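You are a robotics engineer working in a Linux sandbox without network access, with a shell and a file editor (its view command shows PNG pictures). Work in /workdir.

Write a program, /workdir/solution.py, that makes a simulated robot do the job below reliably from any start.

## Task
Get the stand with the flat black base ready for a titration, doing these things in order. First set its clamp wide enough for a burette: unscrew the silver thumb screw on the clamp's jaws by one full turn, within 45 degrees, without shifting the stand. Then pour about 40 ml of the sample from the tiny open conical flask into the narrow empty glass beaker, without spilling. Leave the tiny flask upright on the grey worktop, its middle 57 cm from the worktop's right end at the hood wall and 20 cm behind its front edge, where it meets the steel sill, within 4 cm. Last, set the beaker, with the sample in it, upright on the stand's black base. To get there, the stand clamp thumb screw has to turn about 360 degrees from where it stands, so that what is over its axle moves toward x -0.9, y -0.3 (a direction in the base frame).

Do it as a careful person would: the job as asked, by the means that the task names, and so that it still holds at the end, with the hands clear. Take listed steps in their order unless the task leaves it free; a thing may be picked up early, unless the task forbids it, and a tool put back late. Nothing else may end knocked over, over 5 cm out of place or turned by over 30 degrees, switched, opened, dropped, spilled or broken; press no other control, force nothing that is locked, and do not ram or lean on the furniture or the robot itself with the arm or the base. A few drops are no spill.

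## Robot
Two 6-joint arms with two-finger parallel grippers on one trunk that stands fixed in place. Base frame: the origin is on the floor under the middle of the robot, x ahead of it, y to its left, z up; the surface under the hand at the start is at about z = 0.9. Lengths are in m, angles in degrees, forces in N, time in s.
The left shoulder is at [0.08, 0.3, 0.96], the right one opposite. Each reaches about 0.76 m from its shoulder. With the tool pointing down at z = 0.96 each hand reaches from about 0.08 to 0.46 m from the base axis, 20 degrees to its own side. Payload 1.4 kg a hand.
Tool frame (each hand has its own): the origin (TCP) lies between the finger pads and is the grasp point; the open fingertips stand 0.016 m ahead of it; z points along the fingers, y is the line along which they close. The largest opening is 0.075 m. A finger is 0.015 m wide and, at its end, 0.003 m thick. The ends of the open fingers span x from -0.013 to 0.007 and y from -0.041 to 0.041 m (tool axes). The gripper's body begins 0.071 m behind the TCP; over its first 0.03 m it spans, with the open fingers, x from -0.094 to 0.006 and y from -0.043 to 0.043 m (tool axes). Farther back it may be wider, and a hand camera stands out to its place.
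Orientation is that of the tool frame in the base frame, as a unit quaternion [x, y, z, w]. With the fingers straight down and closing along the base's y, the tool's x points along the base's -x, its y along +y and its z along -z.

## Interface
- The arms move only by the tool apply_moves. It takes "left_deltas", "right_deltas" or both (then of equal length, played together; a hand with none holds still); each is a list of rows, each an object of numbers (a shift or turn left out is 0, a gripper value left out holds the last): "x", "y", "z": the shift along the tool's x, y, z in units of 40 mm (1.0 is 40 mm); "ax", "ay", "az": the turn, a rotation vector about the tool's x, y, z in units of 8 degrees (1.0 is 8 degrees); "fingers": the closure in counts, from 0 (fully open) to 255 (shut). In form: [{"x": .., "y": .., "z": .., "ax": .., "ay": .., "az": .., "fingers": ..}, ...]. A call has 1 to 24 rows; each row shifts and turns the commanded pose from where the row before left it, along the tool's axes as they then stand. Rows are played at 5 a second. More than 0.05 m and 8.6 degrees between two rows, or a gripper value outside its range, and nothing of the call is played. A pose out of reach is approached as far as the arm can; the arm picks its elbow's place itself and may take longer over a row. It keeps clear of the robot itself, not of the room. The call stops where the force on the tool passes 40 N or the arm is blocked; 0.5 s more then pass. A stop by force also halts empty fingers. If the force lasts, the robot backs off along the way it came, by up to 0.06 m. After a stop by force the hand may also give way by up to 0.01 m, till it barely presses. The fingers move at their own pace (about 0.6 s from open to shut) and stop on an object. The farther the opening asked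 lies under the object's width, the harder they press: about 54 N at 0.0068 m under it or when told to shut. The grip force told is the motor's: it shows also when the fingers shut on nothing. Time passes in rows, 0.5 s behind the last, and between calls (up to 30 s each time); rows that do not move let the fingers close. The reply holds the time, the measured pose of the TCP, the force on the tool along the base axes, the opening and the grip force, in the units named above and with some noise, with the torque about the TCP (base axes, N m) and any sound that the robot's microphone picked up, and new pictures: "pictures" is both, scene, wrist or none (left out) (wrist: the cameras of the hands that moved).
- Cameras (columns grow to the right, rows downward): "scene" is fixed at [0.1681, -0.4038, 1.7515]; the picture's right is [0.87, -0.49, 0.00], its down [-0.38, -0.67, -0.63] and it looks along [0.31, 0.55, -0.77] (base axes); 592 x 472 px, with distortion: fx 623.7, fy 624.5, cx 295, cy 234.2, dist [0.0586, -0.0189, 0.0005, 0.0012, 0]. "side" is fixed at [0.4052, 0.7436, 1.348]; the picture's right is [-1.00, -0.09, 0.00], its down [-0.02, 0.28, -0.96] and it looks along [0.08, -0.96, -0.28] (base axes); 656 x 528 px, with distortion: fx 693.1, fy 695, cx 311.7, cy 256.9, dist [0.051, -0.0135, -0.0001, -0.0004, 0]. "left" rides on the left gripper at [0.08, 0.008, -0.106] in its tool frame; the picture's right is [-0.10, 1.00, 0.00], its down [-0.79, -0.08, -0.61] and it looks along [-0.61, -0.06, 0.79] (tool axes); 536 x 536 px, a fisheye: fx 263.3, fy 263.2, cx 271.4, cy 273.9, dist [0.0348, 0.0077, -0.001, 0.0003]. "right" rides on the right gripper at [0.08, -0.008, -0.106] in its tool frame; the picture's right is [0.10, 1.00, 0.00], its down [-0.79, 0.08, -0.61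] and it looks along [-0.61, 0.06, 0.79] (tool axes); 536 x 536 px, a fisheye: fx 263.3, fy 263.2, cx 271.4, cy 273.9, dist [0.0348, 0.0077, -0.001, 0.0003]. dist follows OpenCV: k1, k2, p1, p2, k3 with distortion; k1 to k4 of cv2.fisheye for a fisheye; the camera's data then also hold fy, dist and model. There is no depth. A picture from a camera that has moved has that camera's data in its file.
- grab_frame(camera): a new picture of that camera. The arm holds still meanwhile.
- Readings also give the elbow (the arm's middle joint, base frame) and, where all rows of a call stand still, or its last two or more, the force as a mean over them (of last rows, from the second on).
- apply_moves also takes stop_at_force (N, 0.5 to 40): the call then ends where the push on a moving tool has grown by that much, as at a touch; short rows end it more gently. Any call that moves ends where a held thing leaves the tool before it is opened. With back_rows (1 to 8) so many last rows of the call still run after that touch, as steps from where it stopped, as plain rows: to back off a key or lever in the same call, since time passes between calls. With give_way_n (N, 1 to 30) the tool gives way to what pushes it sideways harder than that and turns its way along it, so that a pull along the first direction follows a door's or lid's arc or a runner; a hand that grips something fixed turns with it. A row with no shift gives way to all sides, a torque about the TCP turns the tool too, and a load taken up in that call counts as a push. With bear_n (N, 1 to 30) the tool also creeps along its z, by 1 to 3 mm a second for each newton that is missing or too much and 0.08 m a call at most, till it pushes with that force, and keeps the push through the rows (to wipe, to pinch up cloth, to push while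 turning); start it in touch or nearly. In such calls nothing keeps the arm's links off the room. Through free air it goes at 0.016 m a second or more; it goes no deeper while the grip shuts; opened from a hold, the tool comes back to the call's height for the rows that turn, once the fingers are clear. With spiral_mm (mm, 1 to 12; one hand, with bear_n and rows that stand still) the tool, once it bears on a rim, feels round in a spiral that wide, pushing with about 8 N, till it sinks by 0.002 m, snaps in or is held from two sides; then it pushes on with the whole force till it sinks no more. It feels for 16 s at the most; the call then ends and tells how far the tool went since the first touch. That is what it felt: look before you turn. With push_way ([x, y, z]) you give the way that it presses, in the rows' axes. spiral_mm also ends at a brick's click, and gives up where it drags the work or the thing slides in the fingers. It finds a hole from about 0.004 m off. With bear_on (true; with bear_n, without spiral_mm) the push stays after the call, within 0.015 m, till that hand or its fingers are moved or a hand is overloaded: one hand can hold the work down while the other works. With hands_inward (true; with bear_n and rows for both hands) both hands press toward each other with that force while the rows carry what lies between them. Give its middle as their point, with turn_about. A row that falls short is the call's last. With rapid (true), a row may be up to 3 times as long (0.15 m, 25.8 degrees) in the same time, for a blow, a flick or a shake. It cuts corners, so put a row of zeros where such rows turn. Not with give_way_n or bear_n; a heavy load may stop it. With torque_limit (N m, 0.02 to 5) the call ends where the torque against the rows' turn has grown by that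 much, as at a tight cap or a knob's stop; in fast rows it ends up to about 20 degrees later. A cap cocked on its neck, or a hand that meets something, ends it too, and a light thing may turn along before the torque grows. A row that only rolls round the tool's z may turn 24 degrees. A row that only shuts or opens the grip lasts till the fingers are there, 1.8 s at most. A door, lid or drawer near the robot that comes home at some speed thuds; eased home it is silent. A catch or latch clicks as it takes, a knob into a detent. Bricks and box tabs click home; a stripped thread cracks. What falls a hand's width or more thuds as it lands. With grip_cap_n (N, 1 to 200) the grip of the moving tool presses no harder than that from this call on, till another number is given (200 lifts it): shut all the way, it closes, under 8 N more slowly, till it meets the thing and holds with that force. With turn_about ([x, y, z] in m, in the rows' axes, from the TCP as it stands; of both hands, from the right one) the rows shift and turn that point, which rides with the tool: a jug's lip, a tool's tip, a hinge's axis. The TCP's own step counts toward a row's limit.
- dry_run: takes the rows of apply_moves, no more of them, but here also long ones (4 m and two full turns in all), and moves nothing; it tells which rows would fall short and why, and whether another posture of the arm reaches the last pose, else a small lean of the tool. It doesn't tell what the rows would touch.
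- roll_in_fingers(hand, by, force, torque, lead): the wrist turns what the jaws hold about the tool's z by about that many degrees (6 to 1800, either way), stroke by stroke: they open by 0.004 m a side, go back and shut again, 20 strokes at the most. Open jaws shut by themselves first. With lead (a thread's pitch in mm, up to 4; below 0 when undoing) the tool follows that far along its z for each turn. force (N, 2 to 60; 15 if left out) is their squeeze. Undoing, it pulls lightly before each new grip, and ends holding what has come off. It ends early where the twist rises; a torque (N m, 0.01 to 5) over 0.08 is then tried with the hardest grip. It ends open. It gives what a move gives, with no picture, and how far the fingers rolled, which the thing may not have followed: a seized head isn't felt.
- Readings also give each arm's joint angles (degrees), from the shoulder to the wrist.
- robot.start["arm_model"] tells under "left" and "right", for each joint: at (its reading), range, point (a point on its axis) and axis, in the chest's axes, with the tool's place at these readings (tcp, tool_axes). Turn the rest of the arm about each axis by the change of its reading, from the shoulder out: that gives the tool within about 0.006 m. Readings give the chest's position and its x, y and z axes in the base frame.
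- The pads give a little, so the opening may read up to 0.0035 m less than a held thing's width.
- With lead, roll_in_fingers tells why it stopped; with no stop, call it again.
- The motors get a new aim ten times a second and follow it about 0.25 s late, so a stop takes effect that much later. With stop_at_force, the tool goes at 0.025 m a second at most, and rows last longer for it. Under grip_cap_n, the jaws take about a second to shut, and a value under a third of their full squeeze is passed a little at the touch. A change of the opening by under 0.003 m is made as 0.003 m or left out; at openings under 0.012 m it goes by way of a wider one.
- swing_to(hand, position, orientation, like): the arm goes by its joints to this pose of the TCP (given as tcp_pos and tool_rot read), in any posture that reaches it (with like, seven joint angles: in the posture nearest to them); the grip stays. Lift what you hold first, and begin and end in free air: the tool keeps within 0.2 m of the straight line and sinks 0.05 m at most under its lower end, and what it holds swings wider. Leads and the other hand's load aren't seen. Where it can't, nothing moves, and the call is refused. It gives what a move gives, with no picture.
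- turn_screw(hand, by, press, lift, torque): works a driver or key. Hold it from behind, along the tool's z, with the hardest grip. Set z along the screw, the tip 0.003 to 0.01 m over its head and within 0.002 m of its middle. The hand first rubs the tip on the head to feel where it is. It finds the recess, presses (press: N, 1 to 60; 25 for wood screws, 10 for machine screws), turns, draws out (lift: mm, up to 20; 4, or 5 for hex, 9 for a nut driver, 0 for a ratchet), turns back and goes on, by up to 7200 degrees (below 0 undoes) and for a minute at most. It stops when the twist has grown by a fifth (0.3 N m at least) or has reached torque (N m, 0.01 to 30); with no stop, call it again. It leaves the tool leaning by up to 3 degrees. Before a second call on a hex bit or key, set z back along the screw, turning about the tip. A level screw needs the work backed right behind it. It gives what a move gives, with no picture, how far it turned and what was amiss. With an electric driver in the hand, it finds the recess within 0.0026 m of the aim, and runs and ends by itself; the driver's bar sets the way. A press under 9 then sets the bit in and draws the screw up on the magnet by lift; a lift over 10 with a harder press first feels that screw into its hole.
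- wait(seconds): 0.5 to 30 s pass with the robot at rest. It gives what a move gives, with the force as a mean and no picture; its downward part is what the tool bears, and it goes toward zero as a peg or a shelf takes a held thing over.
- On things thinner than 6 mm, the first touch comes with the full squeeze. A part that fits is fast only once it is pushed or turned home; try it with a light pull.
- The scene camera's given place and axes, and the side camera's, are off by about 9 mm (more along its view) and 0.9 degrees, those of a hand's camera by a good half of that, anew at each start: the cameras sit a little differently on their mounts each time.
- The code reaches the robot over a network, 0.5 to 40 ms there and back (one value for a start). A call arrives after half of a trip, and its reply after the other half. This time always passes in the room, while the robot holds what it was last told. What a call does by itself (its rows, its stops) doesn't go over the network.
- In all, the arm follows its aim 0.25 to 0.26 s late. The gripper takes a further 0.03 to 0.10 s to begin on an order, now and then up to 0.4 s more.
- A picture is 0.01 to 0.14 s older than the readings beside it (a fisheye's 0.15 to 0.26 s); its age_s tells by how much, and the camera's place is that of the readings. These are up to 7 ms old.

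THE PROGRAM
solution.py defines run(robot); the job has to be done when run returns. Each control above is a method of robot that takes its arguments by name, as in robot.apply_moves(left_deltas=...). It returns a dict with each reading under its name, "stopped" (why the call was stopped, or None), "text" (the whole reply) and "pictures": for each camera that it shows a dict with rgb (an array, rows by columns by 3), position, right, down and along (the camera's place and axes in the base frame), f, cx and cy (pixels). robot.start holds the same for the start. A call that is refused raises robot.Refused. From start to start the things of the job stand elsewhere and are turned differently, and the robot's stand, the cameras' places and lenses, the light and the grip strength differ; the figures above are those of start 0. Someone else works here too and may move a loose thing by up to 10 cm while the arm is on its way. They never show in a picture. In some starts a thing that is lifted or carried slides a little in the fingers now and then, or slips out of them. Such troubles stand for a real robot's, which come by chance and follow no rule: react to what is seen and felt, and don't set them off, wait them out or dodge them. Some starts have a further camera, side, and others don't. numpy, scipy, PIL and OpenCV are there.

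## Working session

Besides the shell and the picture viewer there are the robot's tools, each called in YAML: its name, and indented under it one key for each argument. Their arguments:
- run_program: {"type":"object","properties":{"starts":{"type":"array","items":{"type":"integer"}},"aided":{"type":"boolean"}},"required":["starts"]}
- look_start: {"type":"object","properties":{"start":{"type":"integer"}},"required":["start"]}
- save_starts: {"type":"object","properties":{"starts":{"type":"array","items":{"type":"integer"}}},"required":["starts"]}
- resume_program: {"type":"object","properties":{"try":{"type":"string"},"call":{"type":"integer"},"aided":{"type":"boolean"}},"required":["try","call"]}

Start 0 reads:
t: 0.0
left_tcp_pos: [0.306, 0.3025, 1.0331]
left_tool_rot: [0.0, 1.0, 0.003, 0.002]
left_contact_force: [-0.1, 0.2, -0.2]
left_ft_torque: [0.02, 0.02, -0.02]
left_grip_width: 0.075
left_grip_force: 0.2
left_joint angles: [-0.3, 4.8, 0.0, 87.4, 87.6, 90.4, -0.2]
left_elbow: [0.102, 0.2999, 1.223]
right_tcp_pos: [0.3984, -0.299, 1.0363]
right_tool_rot: [-0.004, 0.968, 0.002, 0.25]
right_contact_force: [0.2, 0.2, -0.5]
right_ft_torque: [-0.01, -0.01, 0.04]
right_grip_width: 0.075
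right_grip_force: 0.0
right_joint angles: [0.1, -1.7, 0.0, 95.5, 57.2, 89.8, -0.2]
right_elbow: [0.0718, -0.3, 1.224]
chest position: [-0.0001, 0.0, 0.9599]
chest axes: [[1.0, 0.0, 0.0], [0.0, 1.0, 0.0], [0.0, 0.0, 1.0]]
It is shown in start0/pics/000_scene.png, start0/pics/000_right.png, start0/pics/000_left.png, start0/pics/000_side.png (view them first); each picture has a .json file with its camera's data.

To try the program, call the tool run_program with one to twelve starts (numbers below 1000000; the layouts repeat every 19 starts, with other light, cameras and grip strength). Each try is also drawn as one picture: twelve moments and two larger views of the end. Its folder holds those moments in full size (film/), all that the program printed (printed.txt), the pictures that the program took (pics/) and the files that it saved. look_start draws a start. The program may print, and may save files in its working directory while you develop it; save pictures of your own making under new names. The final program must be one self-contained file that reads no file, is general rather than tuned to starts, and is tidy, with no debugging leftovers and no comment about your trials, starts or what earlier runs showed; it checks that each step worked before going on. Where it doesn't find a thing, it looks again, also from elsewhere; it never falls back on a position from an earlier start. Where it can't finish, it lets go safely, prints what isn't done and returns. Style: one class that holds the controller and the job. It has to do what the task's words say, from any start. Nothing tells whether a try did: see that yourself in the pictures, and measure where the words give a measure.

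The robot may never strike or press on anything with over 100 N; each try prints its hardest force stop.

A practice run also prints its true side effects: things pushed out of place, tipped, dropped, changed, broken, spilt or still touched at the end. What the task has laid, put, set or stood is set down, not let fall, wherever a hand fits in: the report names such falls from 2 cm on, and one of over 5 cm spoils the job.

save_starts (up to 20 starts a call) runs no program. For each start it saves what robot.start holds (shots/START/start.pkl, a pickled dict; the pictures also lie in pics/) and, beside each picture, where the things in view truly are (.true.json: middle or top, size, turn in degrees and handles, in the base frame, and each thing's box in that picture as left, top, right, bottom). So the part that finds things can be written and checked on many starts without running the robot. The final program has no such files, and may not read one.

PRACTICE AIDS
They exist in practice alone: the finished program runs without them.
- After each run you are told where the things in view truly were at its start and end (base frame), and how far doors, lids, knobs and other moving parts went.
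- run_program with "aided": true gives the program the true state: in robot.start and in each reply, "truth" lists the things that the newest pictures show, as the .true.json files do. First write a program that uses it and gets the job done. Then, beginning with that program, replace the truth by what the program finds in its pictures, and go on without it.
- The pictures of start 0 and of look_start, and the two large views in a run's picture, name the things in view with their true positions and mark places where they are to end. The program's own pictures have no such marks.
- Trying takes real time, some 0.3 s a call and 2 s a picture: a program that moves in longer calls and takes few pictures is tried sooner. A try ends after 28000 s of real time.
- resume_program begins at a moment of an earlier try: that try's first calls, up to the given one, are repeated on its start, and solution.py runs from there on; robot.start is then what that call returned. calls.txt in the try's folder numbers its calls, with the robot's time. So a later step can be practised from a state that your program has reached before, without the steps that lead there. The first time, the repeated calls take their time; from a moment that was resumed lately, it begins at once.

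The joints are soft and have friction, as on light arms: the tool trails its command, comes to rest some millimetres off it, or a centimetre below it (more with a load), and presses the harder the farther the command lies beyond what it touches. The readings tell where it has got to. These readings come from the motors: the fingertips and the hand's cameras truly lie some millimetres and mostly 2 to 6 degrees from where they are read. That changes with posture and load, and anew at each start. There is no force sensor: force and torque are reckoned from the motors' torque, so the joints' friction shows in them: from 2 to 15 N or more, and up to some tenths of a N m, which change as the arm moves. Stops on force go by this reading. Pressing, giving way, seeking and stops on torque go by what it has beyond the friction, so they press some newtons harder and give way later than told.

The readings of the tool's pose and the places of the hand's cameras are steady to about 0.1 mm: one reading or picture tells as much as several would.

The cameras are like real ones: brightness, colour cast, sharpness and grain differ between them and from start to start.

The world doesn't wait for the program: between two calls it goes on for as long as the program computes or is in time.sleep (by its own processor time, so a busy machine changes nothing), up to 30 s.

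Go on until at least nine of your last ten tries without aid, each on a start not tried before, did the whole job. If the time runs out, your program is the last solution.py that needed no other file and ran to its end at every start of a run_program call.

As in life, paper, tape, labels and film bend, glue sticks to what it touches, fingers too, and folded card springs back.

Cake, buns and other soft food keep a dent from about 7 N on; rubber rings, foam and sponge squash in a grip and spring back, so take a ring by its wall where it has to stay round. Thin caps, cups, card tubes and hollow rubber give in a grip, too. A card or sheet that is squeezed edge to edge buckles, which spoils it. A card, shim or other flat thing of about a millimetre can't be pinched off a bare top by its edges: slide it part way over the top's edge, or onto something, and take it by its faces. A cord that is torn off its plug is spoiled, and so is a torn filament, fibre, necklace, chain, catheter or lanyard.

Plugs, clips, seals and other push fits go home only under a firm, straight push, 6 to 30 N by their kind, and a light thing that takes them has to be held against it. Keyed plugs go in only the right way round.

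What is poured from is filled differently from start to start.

```bash
cd /workdir; ls -laR . | head -60; cat start0/pics/*.json; nproc; free -g; python3 -c "import sys,cv2,numpy,scipy; print(sys.version, cv2.__version__, numpy.__version__, scipy.__version__)"; pip list 2>/dev/null
```

```text
.:
total 16
drwxr-xr-x  4 agent agent 4096 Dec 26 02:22 .
drwxr-xr-x 22 root  root  4096 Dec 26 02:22 ..
drwxr-xr-x  2 agent agent 4096 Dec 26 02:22 pics
drwxr-xr-x  3 agent agent 4096 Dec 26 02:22 start0

./pics:
total 8
drwxr-xr-x 2 agent agent 4096 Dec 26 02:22 .
drwxr-xr-x 4 agent agent 4096 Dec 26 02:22 ..

./start0:
total 12
drwxr-xr-x 3 agent agent 4096 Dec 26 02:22 .
drwxr-xr-x 4 agent agent 4096 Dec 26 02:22 ..
drwxr-xr-x 2 agent agent 4096 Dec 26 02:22 pics

./start0/pics:
total 1772
drwxr-xr-x 2 agent agent   4096 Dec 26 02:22 .
drwxr-xr-x 3 agent agent   4096 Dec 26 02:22 ..
-rw-r--r-- 1 agent agent    273 Jan  1  1970 000_left.json
-rw-r--r-- 1 agent agent 446980 Jan  1  1970 000_left.png
-rw-r--r-- 1 agent agent    273 Jan  1  1970 000_right.json
-rw-r--r-- 1 agent agent 392990 Jan  1  1970 000_right.png
-rw-r--r-- 1 agent agent    276 Jan  1  1970 000_scene.json
-rw-r--r-- 1 agent agent 431194 Jan  1  1970 000_scene.png
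-rw-r--r-- 1 agent agent    277 Jan  1  1970 000_side.json
-rw-r--r-- 1 agent agent 508602 Jan  1  1970 000_side.png
{"position": [0.2262, 0.3096, 1.1392], "right": [0.096, 0.9954, 0.0079], "down": [0.7855, -0.0807, 0.6136], "along": [0.6113, -0.0528, -0.7896], "f": 263.3, "cx": 271.4, "cy": 273.9, "fy": 263.2, "dist": [0.0348, 0.0077, -0.001, 0.0003], "model": "fisheye", "age_s": 0.168}{"position": [0.278, -0.3072, 1.0908], "right": [-0.0931, 0.9947, -0.0445], "down": [0.3915, 0.0778, 0.9169], "along": [0.9155, 0.068, -0.3967], "f": 263.3, "cx": 271.4, "cy": 273.9, "fy": 263.2, "dist": [0.0348, 0.0077, -0.001, 0.0003], "model": "fisheye", "age_s": 0.241}{"position": [0.1681, -0.4038, 1.7515], "right": [0.8711, -0.491, 0.0], "down": [-0.3798, -0.6738, -0.6339], "along": [0.3113, 0.5522, -0.7734], "f": 623.7, "cx": 295.0, "cy": 234.2, "fy": 624.5, "dist": [0.0586, -0.0189, 0.0005, 0.0012, 0], "model": "radial", "age_s": 0.102}{"position": [0.4052, 0.7436, 1.348], "right": [-0.9963, -0.0859, 0.0], "down": [-0.0242, 0.2808, -0.9595], "along": [0.0824, -0.9559, -0.2818], "f": 693.1, "cx": 311.7, "cy": 256.9, "fy": 695.0, "dist": [0.051, -0.0135, -0.0001, -0.0004, 0], "model": "radial", "age_s": 0.107}2
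               total        used        free      shared  buff/cache   available
Mem:               3           0           3           0           0           3
Swap:              0           0           0
3.13.15 (main, Aug  5 2026, 12:25:43) [GCC 15.3.0] 4.12.0 2.3.5 1.16.1
```

View /workdir/start0/pics/000_scene.png

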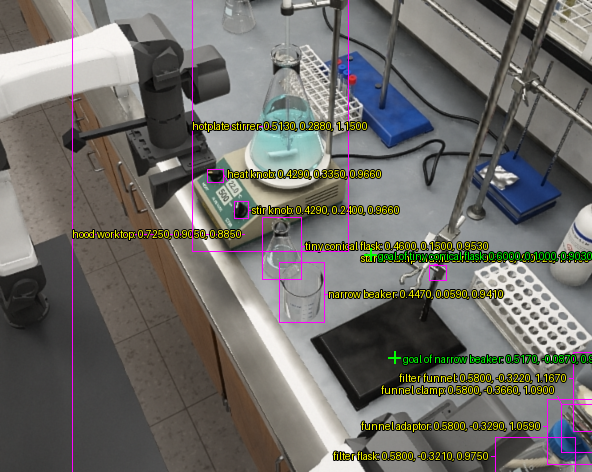

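View /workdir/start0/pics/000_right.png

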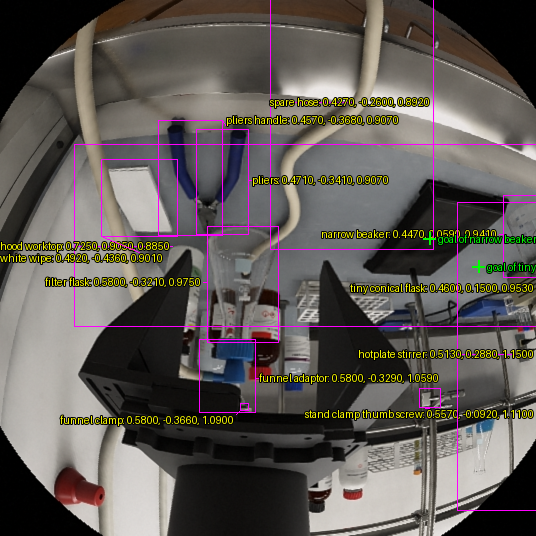

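View /workdir/start0/pics/000_left.png

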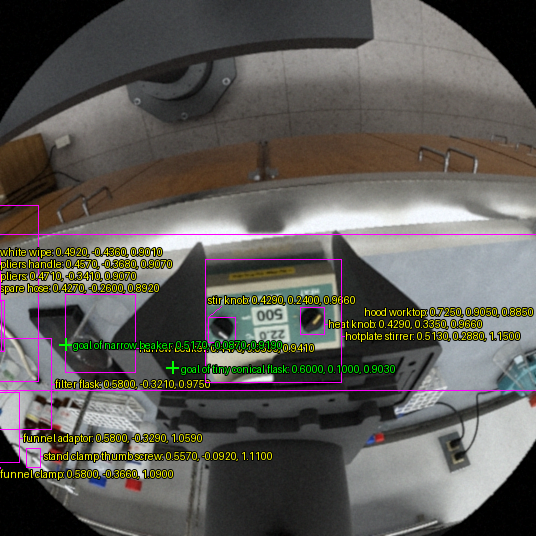

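View /workdir/start0/pics/000_side.png

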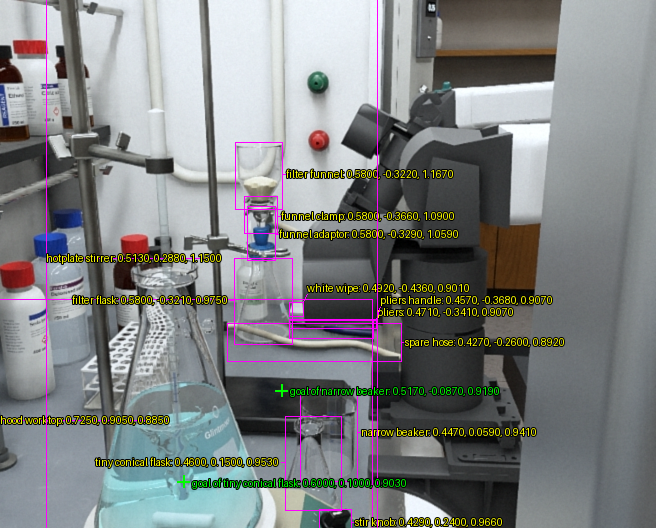

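save_starts:
  starts: [0,1,2,3,4,5,6,7,8,9,10,11,12,13,14,15,16,17,18]

```text
shots/0: start.pkl, pics/000_scene.true.json, pics/000_right.true.json, pics/000_left.true.json, pics/000_side.true.json
shots/1: start.pkl, pics/000_scene.true.json, pics/000_right.true.json, pics/000_left.true.json, pics/000_side.true.json
shots/2: start.pkl, pics/000_scene.true.json, pics/000_right.true.json, pics/000_left.true.json, pics/000_side.true.json
shots/3: start.pkl, pics/000_scene.true.json, pics/000_right.true.json, pics/000_left.true.json, pics/000_side.true.json
shots/4: start.pkl, pics/000_scene.true.json, pics/000_right.true.json, pics/000_left.true.json, pics/000_side.true.json
shots/5: start.pkl, pics/000_scene.true.json, pics/000_right.true.json, pics/000_left.true.json, pics/000_side.true.json
shots/6: start.pkl, pics/000_scene.true.json, pics/000_right.true.json, pics/000_left.true.json, pics/000_side.true.json
shots/7: start.pkl, pics/000_scene.true.json, pics/000_right.true.json, pics/000_left.true.json, pics/000_side.true.json
shots/8: start.pkl, pics/000_scene.true.json, pics/000_right.true.json, pics/000_left.true.json, pics/000_side.true.json
shots/9: start.pkl, pics/000_scene.true.json, pics/000_right.true.json, pics/000_left.true.json, pics/000_side.true.json
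shots/10: start.pkl, pics/000_scene.true.json, pics/000_right.true.json, pics/000_left.true.json, pics/000_side.true.json
shots/11: start.pkl, pics/000_scene.true.json, pics/000_right.true.json, pics/000_left.true.json, pics/000_side.true.json
shots/12: start.pkl, pics/000_scene.true.json, pics/000_right.true.json, pics/000_left.true.json, pics/000_side.true.json
shots/13: start.pkl, pics/000_scene.true.json, pics/000_right.true.json, pics/000_left.true.json, pics/000_side.true.json
shots/14: start.pkl, pics/000_scene.true.json, pics/000_right.true.json, pics/000_left.true.json, pics/000_side.true.json
shots/15: start.pkl, pics/000_scene.true.json, pics/000_right.true.json, pics/000_left.true.json, pics/000_side.true.json
shots/16: start.pkl, pics/000_scene.true.json, pics/000_right.true.json, pics/000_left.true.json, pics/000_side.true.json
shots/17: start.pkl, pics/000_scene.true.json, pics/000_right.true.json, pics/000_left.true.json, pics/000_side.true.json
shots/18: start.pkl, pics/000_scene.true.json, pics/000_right.true.json, pics/000_left.true.json, pics/000_side.true.json
```

```bash
cd /workdir; ls -la shots/0 shots/0/pics; for c in scene right left side; do cat shots/0/pics/000_$c.true.json; echo; done; python3 -c "
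import pickle,pprint
d=pickle.load(open('shots/0/start.pkl','rb'))
for k,v in d.items():
    if k=='pictures':
        for c,p in v.items(): print(c,{a:(b.shape if a=='rgb' else b) for a,b in p.items()})
    else: print(k); pprint.pprint(v,width=160)
"
```

```text
shots/0:
total 3536
drwxr-xr-x  3 agent agent    4096 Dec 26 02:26 .
drwxr-xr-x 21 agent agent    4096 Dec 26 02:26 ..
drwxr-xr-x  2 agent agent    4096 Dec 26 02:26 pics
-rw-r--r--  1 agent agent 3606629 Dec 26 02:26 start.pkl

shots/0/pics:
total 1732
drwxr-xr-x 2 agent agent   4096 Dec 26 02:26 .
drwxr-xr-x 3 agent agent   4096 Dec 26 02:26 ..
-rw-r--r-- 1 agent agent    273 Jan  1  1970 000_left.json
-rw-r--r-- 1 agent agent 443552 Jan  1  1970 000_left.png
-rw-r--r-- 1 agent agent   3086 Jan  1  1970 000_left.true.json
-rw-r--r-- 1 agent agent    273 Jan  1  1970 000_right.json
-rw-r--r-- 1 agent agent 376699 Jan  1  1970 000_right.png
-rw-r--r-- 1 agent agent   3068 Jan  1  1970 000_right.true.json
-rw-r--r-- 1 agent agent    276 Jan  1  1970 000_scene.json
-rw-r--r-- 1 agent agent 408080 Jan  1  1970 000_scene.png
-rw-r--r-- 1 agent agent   3037 Jan  1  1970 000_scene.true.json
-rw-r--r-- 1 agent agent    277 Jan  1  1970 000_side.json
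-rw-r--r-- 1 agent agent 497551 Jan  1  1970 000_side.png
-rw-r--r-- 1 agent agent   3097 Jan  1  1970 000_side.true.json
{"time_s": 0.0, "things": [{"name": "stand clamp thumb screw", "centre": [0.557, -0.092, 1.11], "handles": [[0.558, -0.095, 1.11]], "moves": "turns", "axis": [0.32, -0.95, 0.0], "pivot": [0.553, -0.08, 1.11], "now": 0.0, "shut_open": [0.0, 720.0], "box": [429, 265, 446, 280]}, {"name": "tiny conical flask", "centre": [0.46, 0.15, 0.953], "size": [0.065, 0.065, 0.105], "yaw": -90.0, "tilt": 0, "foot_top_z": [0.9, 1.005], "box": [262, 217, 301, 279]}, {"name": "narrow beaker", "centre": [0.447, 0.059, 0.941], "size": [0.064, 0.064, 0.081], "yaw": -32.0, "tilt": 0, "foot_top_z": [0.9, 0.981], "box": [279, 262, 324, 322]}, {"name": "hood worktop", "centre": [0.725, 0.905, 0.885], "size": [2.75, 0.65, 0.03], "yaw": -90.0, "tilt": 0, "foot_top_z": [0.87, 0.9], "box": [72, -7, 595, 476]}, {"name": "retort stand base", "top": [0.517, -0.087, 0.919], "size": [0.08, 0.1], "yaw": -90.0}, {"name": "heat knob", "centre": [0.429, 0.335, 0.966], "handles": [[0.428, 0.335, 0.968]], "moves": "turns", "axis": [0.49, 0.0, -0.87], "pivot": [0.432, 0.335, 0.96], "now": 0.0, "shut_open": [0.0, 270.0], "box": [207, 169, 223, 182]}, {"name": "spare hose", "centre": [0.427, -0.26, 0.892], "corners": [[0.641, -0.316, 0.914], [0.274, -0.232, 0.789], [0.274, -0.234, 0.817], [0.641, -0.316, 0.914]], "top_z": 0.914}, {"name": "pliers", "centre": [0.471, -0.341, 0.907], "size": [0.15, 0.046, 0.016], "yaw": 173.0, "tilt": 0, "foot_top_z": [0.898, 0.915]}, {"name": "stir knob", "centre": [0.429, 0.24, 0.966], "handles": [[0.428, 0.24, 0.968]], "moves": "turns", "axis": [0.49, 0.0, -0.87], "pivot": [0.432, 0.24, 0.96], "now": 90.0, "shut_open": [0.0, 270.0], "box": [234, 201, 248, 218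]}, {"name": "pliers handle", "centre": [0.457, -0.368, 0.907], "moves": "turns", "axis": [0.0, 0.0, 1.0], "pivot": [0.504, -0.358, 0.899], "now": -0.0, "shut_open": [0.0, 24.0]}, {"name": "funnel adaptor", "centre": [0.58, -0.329, 1.059], "size": [0.058, 0.042, 0.118], "yaw": -90.0, "tilt": 0, "foot_top_z": [1.0, 1.118], "box": [547, 399, 595, 464]}, {"name": "filter flask", "centre": [0.58, -0.321, 0.975], "size": [0.095, 0.095, 0.151], "yaw": -90.0, "tilt": 0, "foot_top_z": [0.9, 1.051], "box": [495, 437, 575, 475]}, {"name": "funnel clamp", "centre": [0.58, -0.366, 1.09], "size": [0.124, 0.048, 0.081], "yaw": -90.0, "tilt": 0, "foot_top_z": [1.049, 1.13], "box": [561, 404, 594, 452]}, {"name": "white wipe", "centre": [0.492, -0.436, 0.901], "corners": [[0.547, -0.467, 0.901], [0.548, -0.412, 0.902], [0.436, -0.409, 0.901], [0.436, -0.464, 0.901]], "top_z": 0.902, "own_corners": [[0.436, -0.409, 0.901], [0.439, -0.409, 0.902], [0.548, -0.412, 0.902], [0.545, -0.412, 0.901]], "lies_open": 0.55}, {"name": "filter funnel", "centre": [0.58, -0.322, 1.167], "size": [0.074, 0.073, 0.097], "yaw": -62.0, "tilt": 0, "foot_top_z": [1.118, 1.215], "box": [573, 352, 594, 431]}, {"name": "hotplate stirrer", "centre": [0.513, 0.288, 1.15], "size": [0.153, 0.238, 0.5], "yaw": -90.0, "tilt": 0, "foot_top_z": [0.9, 1.4], "box": [192, -4, 348, 251]}]}
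{"time_s": 0.0, "things": [{"name": "stand clamp thumb screw", "centre": [0.557, -0.092, 1.11], "handles": [[0.558, -0.095, 1.11]], "moves": "turns", "axis": [0.32, -0.95, 0.0], "pivot": [0.553, -0.08, 1.11], "now": 0.0, "shut_open": [0.0, 720.0], "box": [419, 388, 440, 407]}, {"name": "tiny conical flask", "centre": [0.46, 0.15, 0.953], "size": [0.065, 0.065, 0.105], "yaw": -90.0, "tilt": 0, "foot_top_z": [0.9, 1.005], "box": [548, 214, 581, 293]}, {"name": "narrow beaker", "centre": [0.447, 0.059, 0.941], "size": [0.064, 0.064, 0.081], "yaw": -32.0, "tilt": 0, "foot_top_z": [0.9, 0.981], "box": [503, 195, 570, 277]}, {"name": "hood worktop", "centre": [0.725, 0.905, 0.885], "size": [2.75, 0.65, 0.03], "yaw": -90.0, "tilt": 0, "foot_top_z": [0.87, 0.9], "box": [74, 144, 586, 326]}, {"name": "retort stand base", "top": [0.517, -0.087, 0.919], "size": [0.08, 0.1], "yaw": -90.0}, {"name": "heat knob", "centre": [0.429, 0.335, 0.966], "handles": [[0.428, 0.335, 0.968]], "moves": "turns", "axis": [0.49, 0.0, -0.87], "pivot": [0.432, 0.335, 0.96], "now": 0.0, "shut_open": [0.0, 270.0]}, {"name": "spare hose", "centre": [0.427, -0.26, 0.892], "corners": [[0.641, -0.316, 0.914], [0.274, -0.232, 0.789], [0.274, -0.234, 0.817], [0.641, -0.316, 0.914]], "top_z": 0.914, "box": [270, -40, 433, 249]}, {"name": "pliers", "centre": [0.471, -0.341, 0.907], "size": [0.15, 0.046, 0.016], "yaw": 173.0, "tilt": 0, "foot_top_z": [0.898, 0.915], "box": [196, 129, 248, 234]}, {"name": "stir knob", "centre": [0.429, 0.24, 0.966], "handles": [[0.428, 0.24, 0.968]], "moves": "turns", "axis": [0.49, 0.0, -0.87], "pivot": [0.432, 0.24, 0.96], "now": 90.0, "shut_open": [0.0, 270.0]}, {"name": "pliers handle", "centre": [0.457, -0.368, 0.907], "moves": "turns", "axis": [0.0, 0.0, 1.0], "pivot": [0.504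, -0.358, 0.899], "now": -0.0, "shut_open": [0.0, 24.0], "box": [158, 120, 222, 235]}, {"name": "funnel adaptor", "centre": [0.58, -0.329, 1.059], "size": [0.058, 0.042, 0.118], "yaw": -90.0, "tilt": 0, "foot_top_z": [1.0, 1.118], "box": [199, 339, 255, 412]}, {"name": "filter flask", "centre": [0.58, -0.321, 0.975], "size": [0.095, 0.095, 0.151], "yaw": -90.0, "tilt": 0, "foot_top_z": [0.9, 1.051], "box": [207, 226, 278, 342]}, {"name": "funnel clamp", "centre": [0.58, -0.366, 1.09], "size": [0.124, 0.048, 0.081], "yaw": -90.0, "tilt": 0, "foot_top_z": [1.049, 1.13], "box": [240, 403, 248, 410]}, {"name": "white wipe", "centre": [0.492, -0.436, 0.901], "corners": [[0.547, -0.467, 0.901], [0.548, -0.412, 0.902], [0.436, -0.409, 0.901], [0.436, -0.464, 0.901]], "top_z": 0.902, "own_corners": [[0.436, -0.409, 0.901], [0.439, -0.409, 0.902], [0.548, -0.412, 0.902], [0.545, -0.412, 0.901]], "lies_open": 0.55, "box": [101, 159, 177, 236]}, {"name": "filter funnel", "centre": [0.58, -0.322, 1.167], "size": [0.074, 0.073, 0.097], "yaw": -62.0, "tilt": 0, "foot_top_z": [1.118, 1.215]}, {"name": "hotplate stirrer", "centre": [0.513, 0.288, 1.15], "size": [0.153, 0.238, 0.5], "yaw": -90.0, "tilt": 0, "foot_top_z": [0.9, 1.4], "box": [457, 202, 584, 510]}]}
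{"time_s": 0.0, "things": [{"name": "stand clamp thumb screw", "centre": [0.557, -0.092, 1.11], "handles": [[0.558, -0.095, 1.11]], "moves": "turns", "axis": [0.32, -0.95, 0.0], "pivot": [0.553, -0.08, 1.11], "now": 0.0, "shut_open": [0.0, 720.0], "box": [26, 448, 40, 467]}, {"name": "tiny conical flask", "centre": [0.46, 0.15, 0.953], "size": [0.065, 0.065, 0.105], "yaw": -90.0, "tilt": 0, "foot_top_z": [0.9, 1.005]}, {"name": "narrow beaker", "centre": [0.447, 0.059, 0.941], "size": [0.064, 0.064, 0.081], "yaw": -32.0, "tilt": 0, "foot_top_z": [0.9, 0.981], "box": [65, 294, 135, 372]}, {"name": "hood worktop", "centre": [0.725, 0.905, 0.885], "size": [2.75, 0.65, 0.03], "yaw": -90.0, "tilt": 0, "foot_top_z": [0.87, 0.9], "box": [-43, 234, 585, 390]}, {"name": "retort stand base", "top": [0.517, -0.087, 0.919], "size": [0.08, 0.1], "yaw": -90.0}, {"name": "heat knob", "centre": [0.429, 0.335, 0.966], "handles": [[0.428, 0.335, 0.968]], "moves": "turns", "axis": [0.49, 0.0, -0.87], "pivot": [0.432, 0.335, 0.96], "now": 0.0, "shut_open": [0.0, 270.0], "box": [300, 307, 324, 334]}, {"name": "spare hose", "centre": [0.427, -0.26, 0.892], "corners": [[0.641, -0.316, 0.914], [0.274, -0.232, 0.789], [0.274, -0.234, 0.817], [0.641, -0.316, 0.914]], "top_z": 0.914, "box": [-33, 205, 38, 381]}, {"name": "pliers", "centre": [0.471, -0.341, 0.907], "size": [0.15, 0.046, 0.016], "yaw": 173.0, "tilt": 0, "foot_top_z": [0.898, 0.915], "box": [-30, 301, 1, 351]}, {"name": "stir knob", "centre": [0.429, 0.24, 0.966], "handles": [[0.428, 0.24, 0.968]], "moves": "turns", "axis": [0.49, 0.0, -0.87], "pivot": [0.432, 0.24, 0.96], "now": 90.0, "shut_open": [0.0, 270.0], "box": [208, 317, 235, 342]}, {"name": "pliers handle", "centre": [0.457, -0.368, 0.907], "moves": "turns", "axis": [0.0, 0.0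, 1.0], "pivot": [0.504, -0.358, 0.899], "now": -0.0, "shut_open": [0.0, 24.0], "box": [-41, 300, 4, 351]}, {"name": "funnel adaptor", "centre": [0.58, -0.329, 1.059], "size": [0.058, 0.042, 0.118], "yaw": -90.0, "tilt": 0, "foot_top_z": [1.0, 1.118], "box": [-30, 392, 19, 462]}, {"name": "filter flask", "centre": [0.58, -0.321, 0.975], "size": [0.095, 0.095, 0.151], "yaw": -90.0, "tilt": 0, "foot_top_z": [0.9, 1.051], "box": [-24, 338, 51, 429]}, {"name": "funnel clamp", "centre": [0.58, -0.366, 1.09], "size": [0.124, 0.048, 0.081], "yaw": -90.0, "tilt": 0, "foot_top_z": [1.049, 1.13], "box": [-27, 405, -4, 455]}, {"name": "white wipe", "centre": [0.492, -0.436, 0.901], "corners": [[0.547, -0.467, 0.901], [0.548, -0.412, 0.902], [0.436, -0.409, 0.901], [0.436, -0.464, 0.901]], "top_z": 0.902, "own_corners": [[0.436, -0.409, 0.901], [0.439, -0.409, 0.902], [0.548, -0.412, 0.902], [0.545, -0.412, 0.901]], "lies_open": 0.55, "box": [-41, 314, -4, 351]}, {"name": "filter funnel", "centre": [0.58, -0.322, 1.167], "size": [0.074, 0.073, 0.097], "yaw": -62.0, "tilt": 0, "foot_top_z": [1.118, 1.215]}, {"name": "hotplate stirrer", "centre": [0.513, 0.288, 1.15], "size": [0.153, 0.238, 0.5], "yaw": -90.0, "tilt": 0, "foot_top_z": [0.9, 1.4], "box": [205, 259, 341, 382]}]}
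{"time_s": 0.0, "things": [{"name": "stand clamp thumb screw", "centre": [0.557, -0.092, 1.11], "handles": [[0.558, -0.095, 1.11]], "moves": "turns", "axis": [0.32, -0.95, 0.0], "pivot": [0.553, -0.08, 1.11], "now": 0.0, "shut_open": [0.0, 720.0]}, {"name": "tiny conical flask", "centre": [0.46, 0.15, 0.953], "size": [0.065, 0.065, 0.105], "yaw": -90.0, "tilt": 0, "foot_top_z": [0.9, 1.005], "box": [285, 416, 341, 510]}, {"name": "narrow beaker", "centre": [0.447, 0.059, 0.941], "size": [0.064, 0.064, 0.081], "yaw": -32.0, "tilt": 0, "foot_top_z": [0.9, 0.981], "box": [300, 389, 357, 481]}, {"name": "hood worktop", "centre": [0.725, 0.905, 0.885], "size": [2.75, 0.65, 0.03], "yaw": -90.0, "tilt": 0, "foot_top_z": [0.87, 0.9], "box": [-37, 299, 372, 538]}, {"name": "retort stand base", "top": [0.517, -0.087, 0.919], "size": [0.08, 0.1], "yaw": -90.0}, {"name": "heat knob", "centre": [0.429, 0.335, 0.966], "handles": [[0.428, 0.335, 0.968]], "moves": "turns", "axis": [0.49, 0.0, -0.87], "pivot": [0.432, 0.335, 0.96], "now": 0.0, "shut_open": [0.0, 270.0]}, {"name": "spare hose", "centre": [0.427, -0.26, 0.892], "corners": [[0.641, -0.316, 0.914], [0.274, -0.232, 0.789], [0.274, -0.234, 0.817], [0.641, -0.316, 0.914]], "top_z": 0.914, "box": [227, 323, 401, 361]}, {"name": "pliers", "centre": [0.471, -0.341, 0.907], "size": [0.15, 0.046, 0.016], "yaw": 173.0, "tilt": 0, "foot_top_z": [0.898, 0.915], "box": [289, 319, 373, 338]}, {"name": "stir knob", "centre": [0.429, 0.24, 0.966], "handles": [[0.428, 0.24, 0.968]], "moves": "turns", "axis": [0.49, 0.0, -0.87], "pivot": [0.432, 0.24, 0.96], "now": 90.0, "shut_open": [0.0, 270.0], "box": [319, 509, 351, 535]}, {"name": "pliers handle", "centre": [0.457, -0.368, 0.907], "moves": "turns", "axis": [0.0, 0.0, 1.0], "pivot": [0.504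, -0.358, 0.899], "now": -0.0, "shut_open": [0.0, 24.0], "box": [289, 320, 376, 328]}, {"name": "funnel adaptor", "centre": [0.58, -0.329, 1.059], "size": [0.058, 0.042, 0.118], "yaw": -90.0, "tilt": 0, "foot_top_z": [1.0, 1.118], "box": [247, 206, 275, 260]}, {"name": "filter flask", "centre": [0.58, -0.321, 0.975], "size": [0.095, 0.095, 0.151], "yaw": -90.0, "tilt": 0, "foot_top_z": [0.9, 1.051], "box": [234, 258, 292, 344]}, {"name": "funnel clamp", "centre": [0.58, -0.366, 1.09], "size": [0.124, 0.048, 0.081], "yaw": -90.0, "tilt": 0, "foot_top_z": [1.049, 1.13], "box": [244, 196, 277, 233]}, {"name": "white wipe", "centre": [0.492, -0.436, 0.901], "corners": [[0.547, -0.467, 0.901], [0.548, -0.412, 0.902], [0.436, -0.409, 0.901], [0.436, -0.464, 0.901]], "top_z": 0.902, "own_corners": [[0.436, -0.409, 0.901], [0.439, -0.409, 0.902], [0.548, -0.412, 0.902], [0.545, -0.412, 0.901]], "lies_open": 0.55, "box": [289, 302, 303, 316]}, {"name": "filter funnel", "centre": [0.58, -0.322, 1.167], "size": [0.074, 0.073, 0.097], "yaw": -62.0, "tilt": 0, "foot_top_z": [1.118, 1.215], "box": [235, 142, 282, 209]}, {"name": "hotplate stirrer", "centre": [0.513, 0.288, 1.15], "size": [0.153, 0.238, 0.5], "yaw": -90.0, "tilt": 0, "foot_top_z": [0.9, 1.4], "box": [46, -23, 377, 536]}]}
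stopped
None
text
('t: 0.0\n'
 'left_tcp_pos: [0.306, 0.3025, 1.0331]\n'
 'left_tool_rot: [0.0, 1.0, 0.003, 0.002]\n'
 'left_contact_force: [-0.1, 0.2, -0.2]\n'
 'left_ft_torque: [0.02, 0.02, -0.02]\n'
 'left_grip_width: 0.075\n'
 'left_grip_force: 0.2\n'
 'left_joint angles: [-0.3, 4.8, 0.0, 87.4, 87.6, 90.4, -0.2]\n'
 'left_elbow: [0.102, 0.2999, 1.223]\n'
 'right_tcp_pos: [0.3984, -0.299, 1.0363]\n'
 'right_tool_rot: [-0.004, 0.968, 0.002, 0.25]\n'
 'right_contact_force: [0.2, 0.2, -0.5]\n'
 'right_ft_torque: [-0.01, -0.01, 0.04]\n'
 'right_grip_width: 0.075\n'
 'right_grip_force: 0.0\n'
 'right_joint angles: [0.1, -1.7, 0.0, 95.5, 57.2, 89.8, -0.2]\n'
 'right_elbow: [0.0718, -0.3, 1.224]\n'
 'chest position: [-0.0001, 0.0, 0.9599]\n'
 'chest axes: [[1.0, 0.0, 0.0], [0.0, 1.0, 0.0], [0.0, 0.0, 1.0]]')
t
0.0
left_tcp_pos
[0.306, 0.3025, 1.0331]
left_tool_rot
[0.0, 1.0, 0.003, 0.002]
left_contact_force
[-0.1, 0.2, -0.2]
left_ft_torque
[0.02, 0.02, -0.02]
left_grip_width
0.075
left_grip_force
0.2
left_joint angles
[-0.3, 4.8, 0.0, 87.4, 87.6, 90.4, -0.2]
left_elbow
[0.102, 0.2999, 1.223]
right_tcp_pos
[0.3984, -0.299, 1.0363]
right_tool_rot
[-0.004, 0.968, 0.002, 0.25]
right_contact_force
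[0.2, 0.2, -0.5]
right_ft_torque
[-0.01, -0.01, 0.04]
right_grip_width
0.075
right_grip_force
0.0
right_joint angles
[0.1, -1.7, 0.0, 95.5, 57.2, 89.8, -0.2]
right_elbow
[0.0718, -0.3, 1.224]
chest position
[-0.0001, 0.0, 0.9599]
chest axes
[[1.0, 0.0, 0.0], [0.0, 1.0, 0.0], [0.0, 0.0, 1.0]]
scene {'position': array([ 0.1681, -0.4038,  1.7515]), 'right': array([ 0.8711, -0.491 ,  0.    ]), 'down': array([-0.3798, -0.6738, -0.6339]), 'along': array([ 0.3113,  0.5522, -0.7734]), 'f': 623.7, 'cx': 295.0, 'cy': 234.2, 'fy': 624.5, 'dist': array([ 0.0586, -0.0189,  0.0005,  0.0012,  0.    ]), 'model': 'radial', 'age_s': 0.102, 'rgb': (472, 592, 3)}
right {'position': array([ 0.278 , -0.3072,  1.0908]), 'right': array([-0.0931,  0.9947, -0.0445]), 'down': array([0.3915, 0.0778, 0.9169]), 'along': array([ 0.9155,  0.068 , -0.3967]), 'f': 263.3, 'cx': 271.4, 'cy': 273.9, 'fy': 263.2, 'dist': array([ 0.0348,  0.0077, -0.001 ,  0.0003]), 'model': 'fisheye', 'age_s': 0.241, 'rgb': (536, 536, 3)}
left {'position': array([0.2262, 0.3096, 1.1392]), 'right': array([0.096 , 0.9954, 0.0079]), 'down': array([ 0.7855, -0.0807,  0.6136]), 'along': array([ 0.6113, -0.0528, -0.7896]), 'f': 263.3, 'cx': 271.4, 'cy': 273.9, 'fy': 263.2, 'dist': array([ 0.0348,  0.0077, -0.001 ,  0.0003]), 'model': 'fisheye', 'age_s': 0.168, 'rgb': (536, 536, 3)}
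side {'position': array([0.4052, 0.7436, 1.348 ]), 'right': array([-0.9963, -0.0859,  0.    ]), 'down': array([-0.0242,  0.2808, -0.9595]), 'along': array([ 0.0824, -0.9559, -0.2818]), 'f': 693.1, 'cx': 311.7, 'cy': 256.9, 'fy': 695.0, 'dist': array([ 0.051 , -0.0135, -0.0001, -0.0004,  0.    ]), 'model': 'radial', 'age_s': 0.107, 'rgb': (528, 656, 3)}
arm_model
{'left': {'at': [-0.27, 4.79, 0.0, 87.43, 87.59, 90.38, -0.24],
          'axis': [[0.0, 0.0, -1.0],
                   [-0.0047, 1.0, 0.0],
                   [0.0, 0.0, 0.0],
                   [-0.0047, 1.0, 0.0],
                   [-0.0047, 1.0, 0.0],
                   [1.0, 0.0047, 0.0032],
                   [-0.0032, -0.0067, 1.0]],
          'point': [[0.06, 0.3, -0.0409],
                    [0.08, 0.3001, 0.0],
                    [0.08, 0.3001, 0.0],
                    [0.1021, 0.3002, 0.2631],
                    [0.3492, 0.3013, 0.3135],
                    [0.3889, 0.3015, 0.2396],
                    [0.3495, 0.3016, 0.2042]],
          'range': [[-148.0, 173.0], [-88.0, 118.0], [0.0, 0.0], [2.0, 175.0], [-88.0, 88.0], [2.0, 178.0], [-118.0, 118.0]],
          'slides': [False, False, False, False, False, False, False],
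          'tcp': [0.306, 0.3024, 0.0731],
          'tool_axes': [[-1.0, -0.0005, -0.0032], [-0.0005, 1.0, 0.0067], [0.0032, 0.0067, -1.0]]},
 'right': {'at': [0.1, -1.75, 0.0, 95.5, 57.23, 89.77, -0.24],
           'axis': [[0.0, 0.0, 1.0],
                    [-0.0017, 1.0, 0.0],
                    [0.0, 0.0, 0.0],
                    [-0.0017, 1.0, 0.0],
                    [-0.0017, 1.0, 0.0],
                    [-0.8745, -0.0015, -0.4851],
                    [0.4851, 0.0049, -0.8745]],
           'point': [[0.06, -0.3, -0.0409],
                     [0.08, -0.2999, 0.0],
                     [0.08, -0.2999, 0.0],
                     [0.072, -0.3, 0.2639],
                     [0.3204, -0.2995, 0.3077],
                     [0.3908, -0.2994, 0.2622],
                     [0.3734, -0.2993, 0.2121]],
           'range': [[-148.0, 173.0], [-88.0, 118.0], [0.0, 0.0], [2.0, 175.0], [-88.0, 88.0], [2.0, 178.0], [-118.0, 118.0]],
           'slides': [False, False, False, False, False, False, False],
           'tcp': [0.3984, -0.2989, 0.0762],
           'tool_axes': [[-0.8744, -0.0057, -0.4851], [-0.0073, 1.0, 0.0015], [0.4851, 0.0049, -0.8745]]}}
```

```bash
cd /workdir; cat > dump.py <<'E'
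import json,pickle,sys,glob,numpy as np
for s in sys.argv[1:]:
    T={}
    for f in glob.glob(f'shots/{s}/pics/*.true.json'):
        for t in json.load(open(f))['things']: T[t['name']]=t
    d=pickle.load(open(f'shots/{s}/start.pkl','rb'))
    sc=T['stand clamp thumb screw']
    print(s,'scr',sc['pivot'],sc['axis'],'| fl',T['tiny conical flask']['centre'],T['tiny conical flask']['size'][::2],'| bk',T['narrow beaker']['centre'],T['narrow beaker']['size'][::2],T['narrow beaker']['yaw'],'| base',T['retort stand base']['top'],T['retort stand base']['yaw'],'| wt',T['hood worktop']['centre'],T['hood worktop']['yaw'],'| hot',T['hotplate stirrer']['centre'], list(d['pictures']))
    print('     scene',d['pictures']['scene']['position'],d['pictures']['scene']['along'],d['pictures']['scene']['f'],d['pictures']['scene']['rgb'].shape, d['left_tcp_pos'],d['right_tcp_pos'],d['chest position'], d['pictures']['left']['f'],d['pictures']['left']['rgb'].shape, 'side' in d['pictures'] and d['pictures']['side']['position'])
E
python3 dump.py $(seq 0 18)
python3 - <<'E'
from PIL import Image
ims=[Image.open(f'/workdir/shots/{s}/pics/000_scene.png') for s in range(19)]
for k in range(0,19,6):
    W=Image.new('RGB',(600*3,480*2))
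    for i,im in enumerate(ims[k:k+6]): W.paste(im,(600*(i%3),480*(i//3)))
    W.save(f'/workdir/pics/m{k}.png')
E
```

```text
0 scr [0.553, -0.08, 1.11] [0.32, -0.95, 0.0] | fl [0.46, 0.15, 0.953] [0.065, 0.105] | bk [0.447, 0.059, 0.941] [0.064, 0.081] -32.0 | base [0.517, -0.087, 0.919] -90.0 | wt [0.725, 0.905, 0.885] -90.0 | hot [0.513, 0.288, 1.15] ['scene', 'right', 'left', 'side']
     scene [ 0.1681 -0.4038  1.7515] [ 0.3113  0.5522 -0.7734] 623.7 (472, 592, 3) [0.306, 0.3025, 1.0331] [0.3984, -0.299, 1.0363] [-0.0001, 0.0, 0.9599] 263.3 (536, 536, 3) [0.4052 0.7436 1.348 ]
1 scr [0.603, -0.13, 1.11] [0.32, -0.95, 0.0] | fl [0.51, 0.1, 0.953] [0.065, 0.105] | bk [0.49, 0.012, 0.941] [0.064, 0.081] 2.0 | base [0.567, -0.137, 0.919] -90.0 | wt [0.775, 0.855, 0.885] -90.0 | hot [0.563, 0.238, 1.15] ['scene', 'right', 'left', 'side']
     scene [0.4816 0.5831 1.7321] [-0.0483 -0.7315 -0.6801] 623.7 (472, 592, 3) [0.3067, 0.3007, 0.8852] [0.3068, -0.2981, 0.8843] [-0.0001, -0.0001, 0.9601] 263.3 (536, 536, 3) [0.1632 0.108  1.9106]
2 scr [0.603, -0.03, 1.11] [0.32, -0.95, 0.0] | fl [0.514, 0.205, 0.953] [0.065, 0.105] | bk [0.478, 0.106, 0.941] [0.064, 0.081] -178.0 | base [0.567, -0.037, 0.919] -90.0 | wt [0.775, 0.955, 0.885] -90.0 | hot [0.563, 0.338, 1.15] ['scene', 'right', 'left', 'side']
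     scene [-0.0947  0.5153  2.0565] [ 0.4299 -0.407  -0.8059] 623.7 (472, 592, 3) [0.3031, 0.3007, 0.8911] [0.309, -0.2996, 0.8845] [-0.0001, -0.0, 0.9601] 263.3 (536, 536, 3) [0.465  0.8169 1.333 ]Traceback (most recent call last):
  File "/workdir/dump.py", line 8, in <module>
    print(s,'scr',sc['pivot'],sc['axis'],'| fl',T['tiny conical flask']['centre'],T['tiny conical flask']['size'][::2],'| bk',T['narrow beaker']['centre'],T['narrow beaker']['size'][::2],T['narrow beaker']['yaw'],'| base',T['retort stand base']['top'],T['retort stand base']['yaw'],'| wt',T['hood worktop']['centre'],T['hood worktop']['yaw'],'| hot',T['hotplate stirrer']['centre'], list(d['pictures']))
                                                                                                                                                                                                                                                                                                                                                              ~^^^^^^^^^^^^^^^^^^^^
KeyError: 'hotplate stirrer'
```

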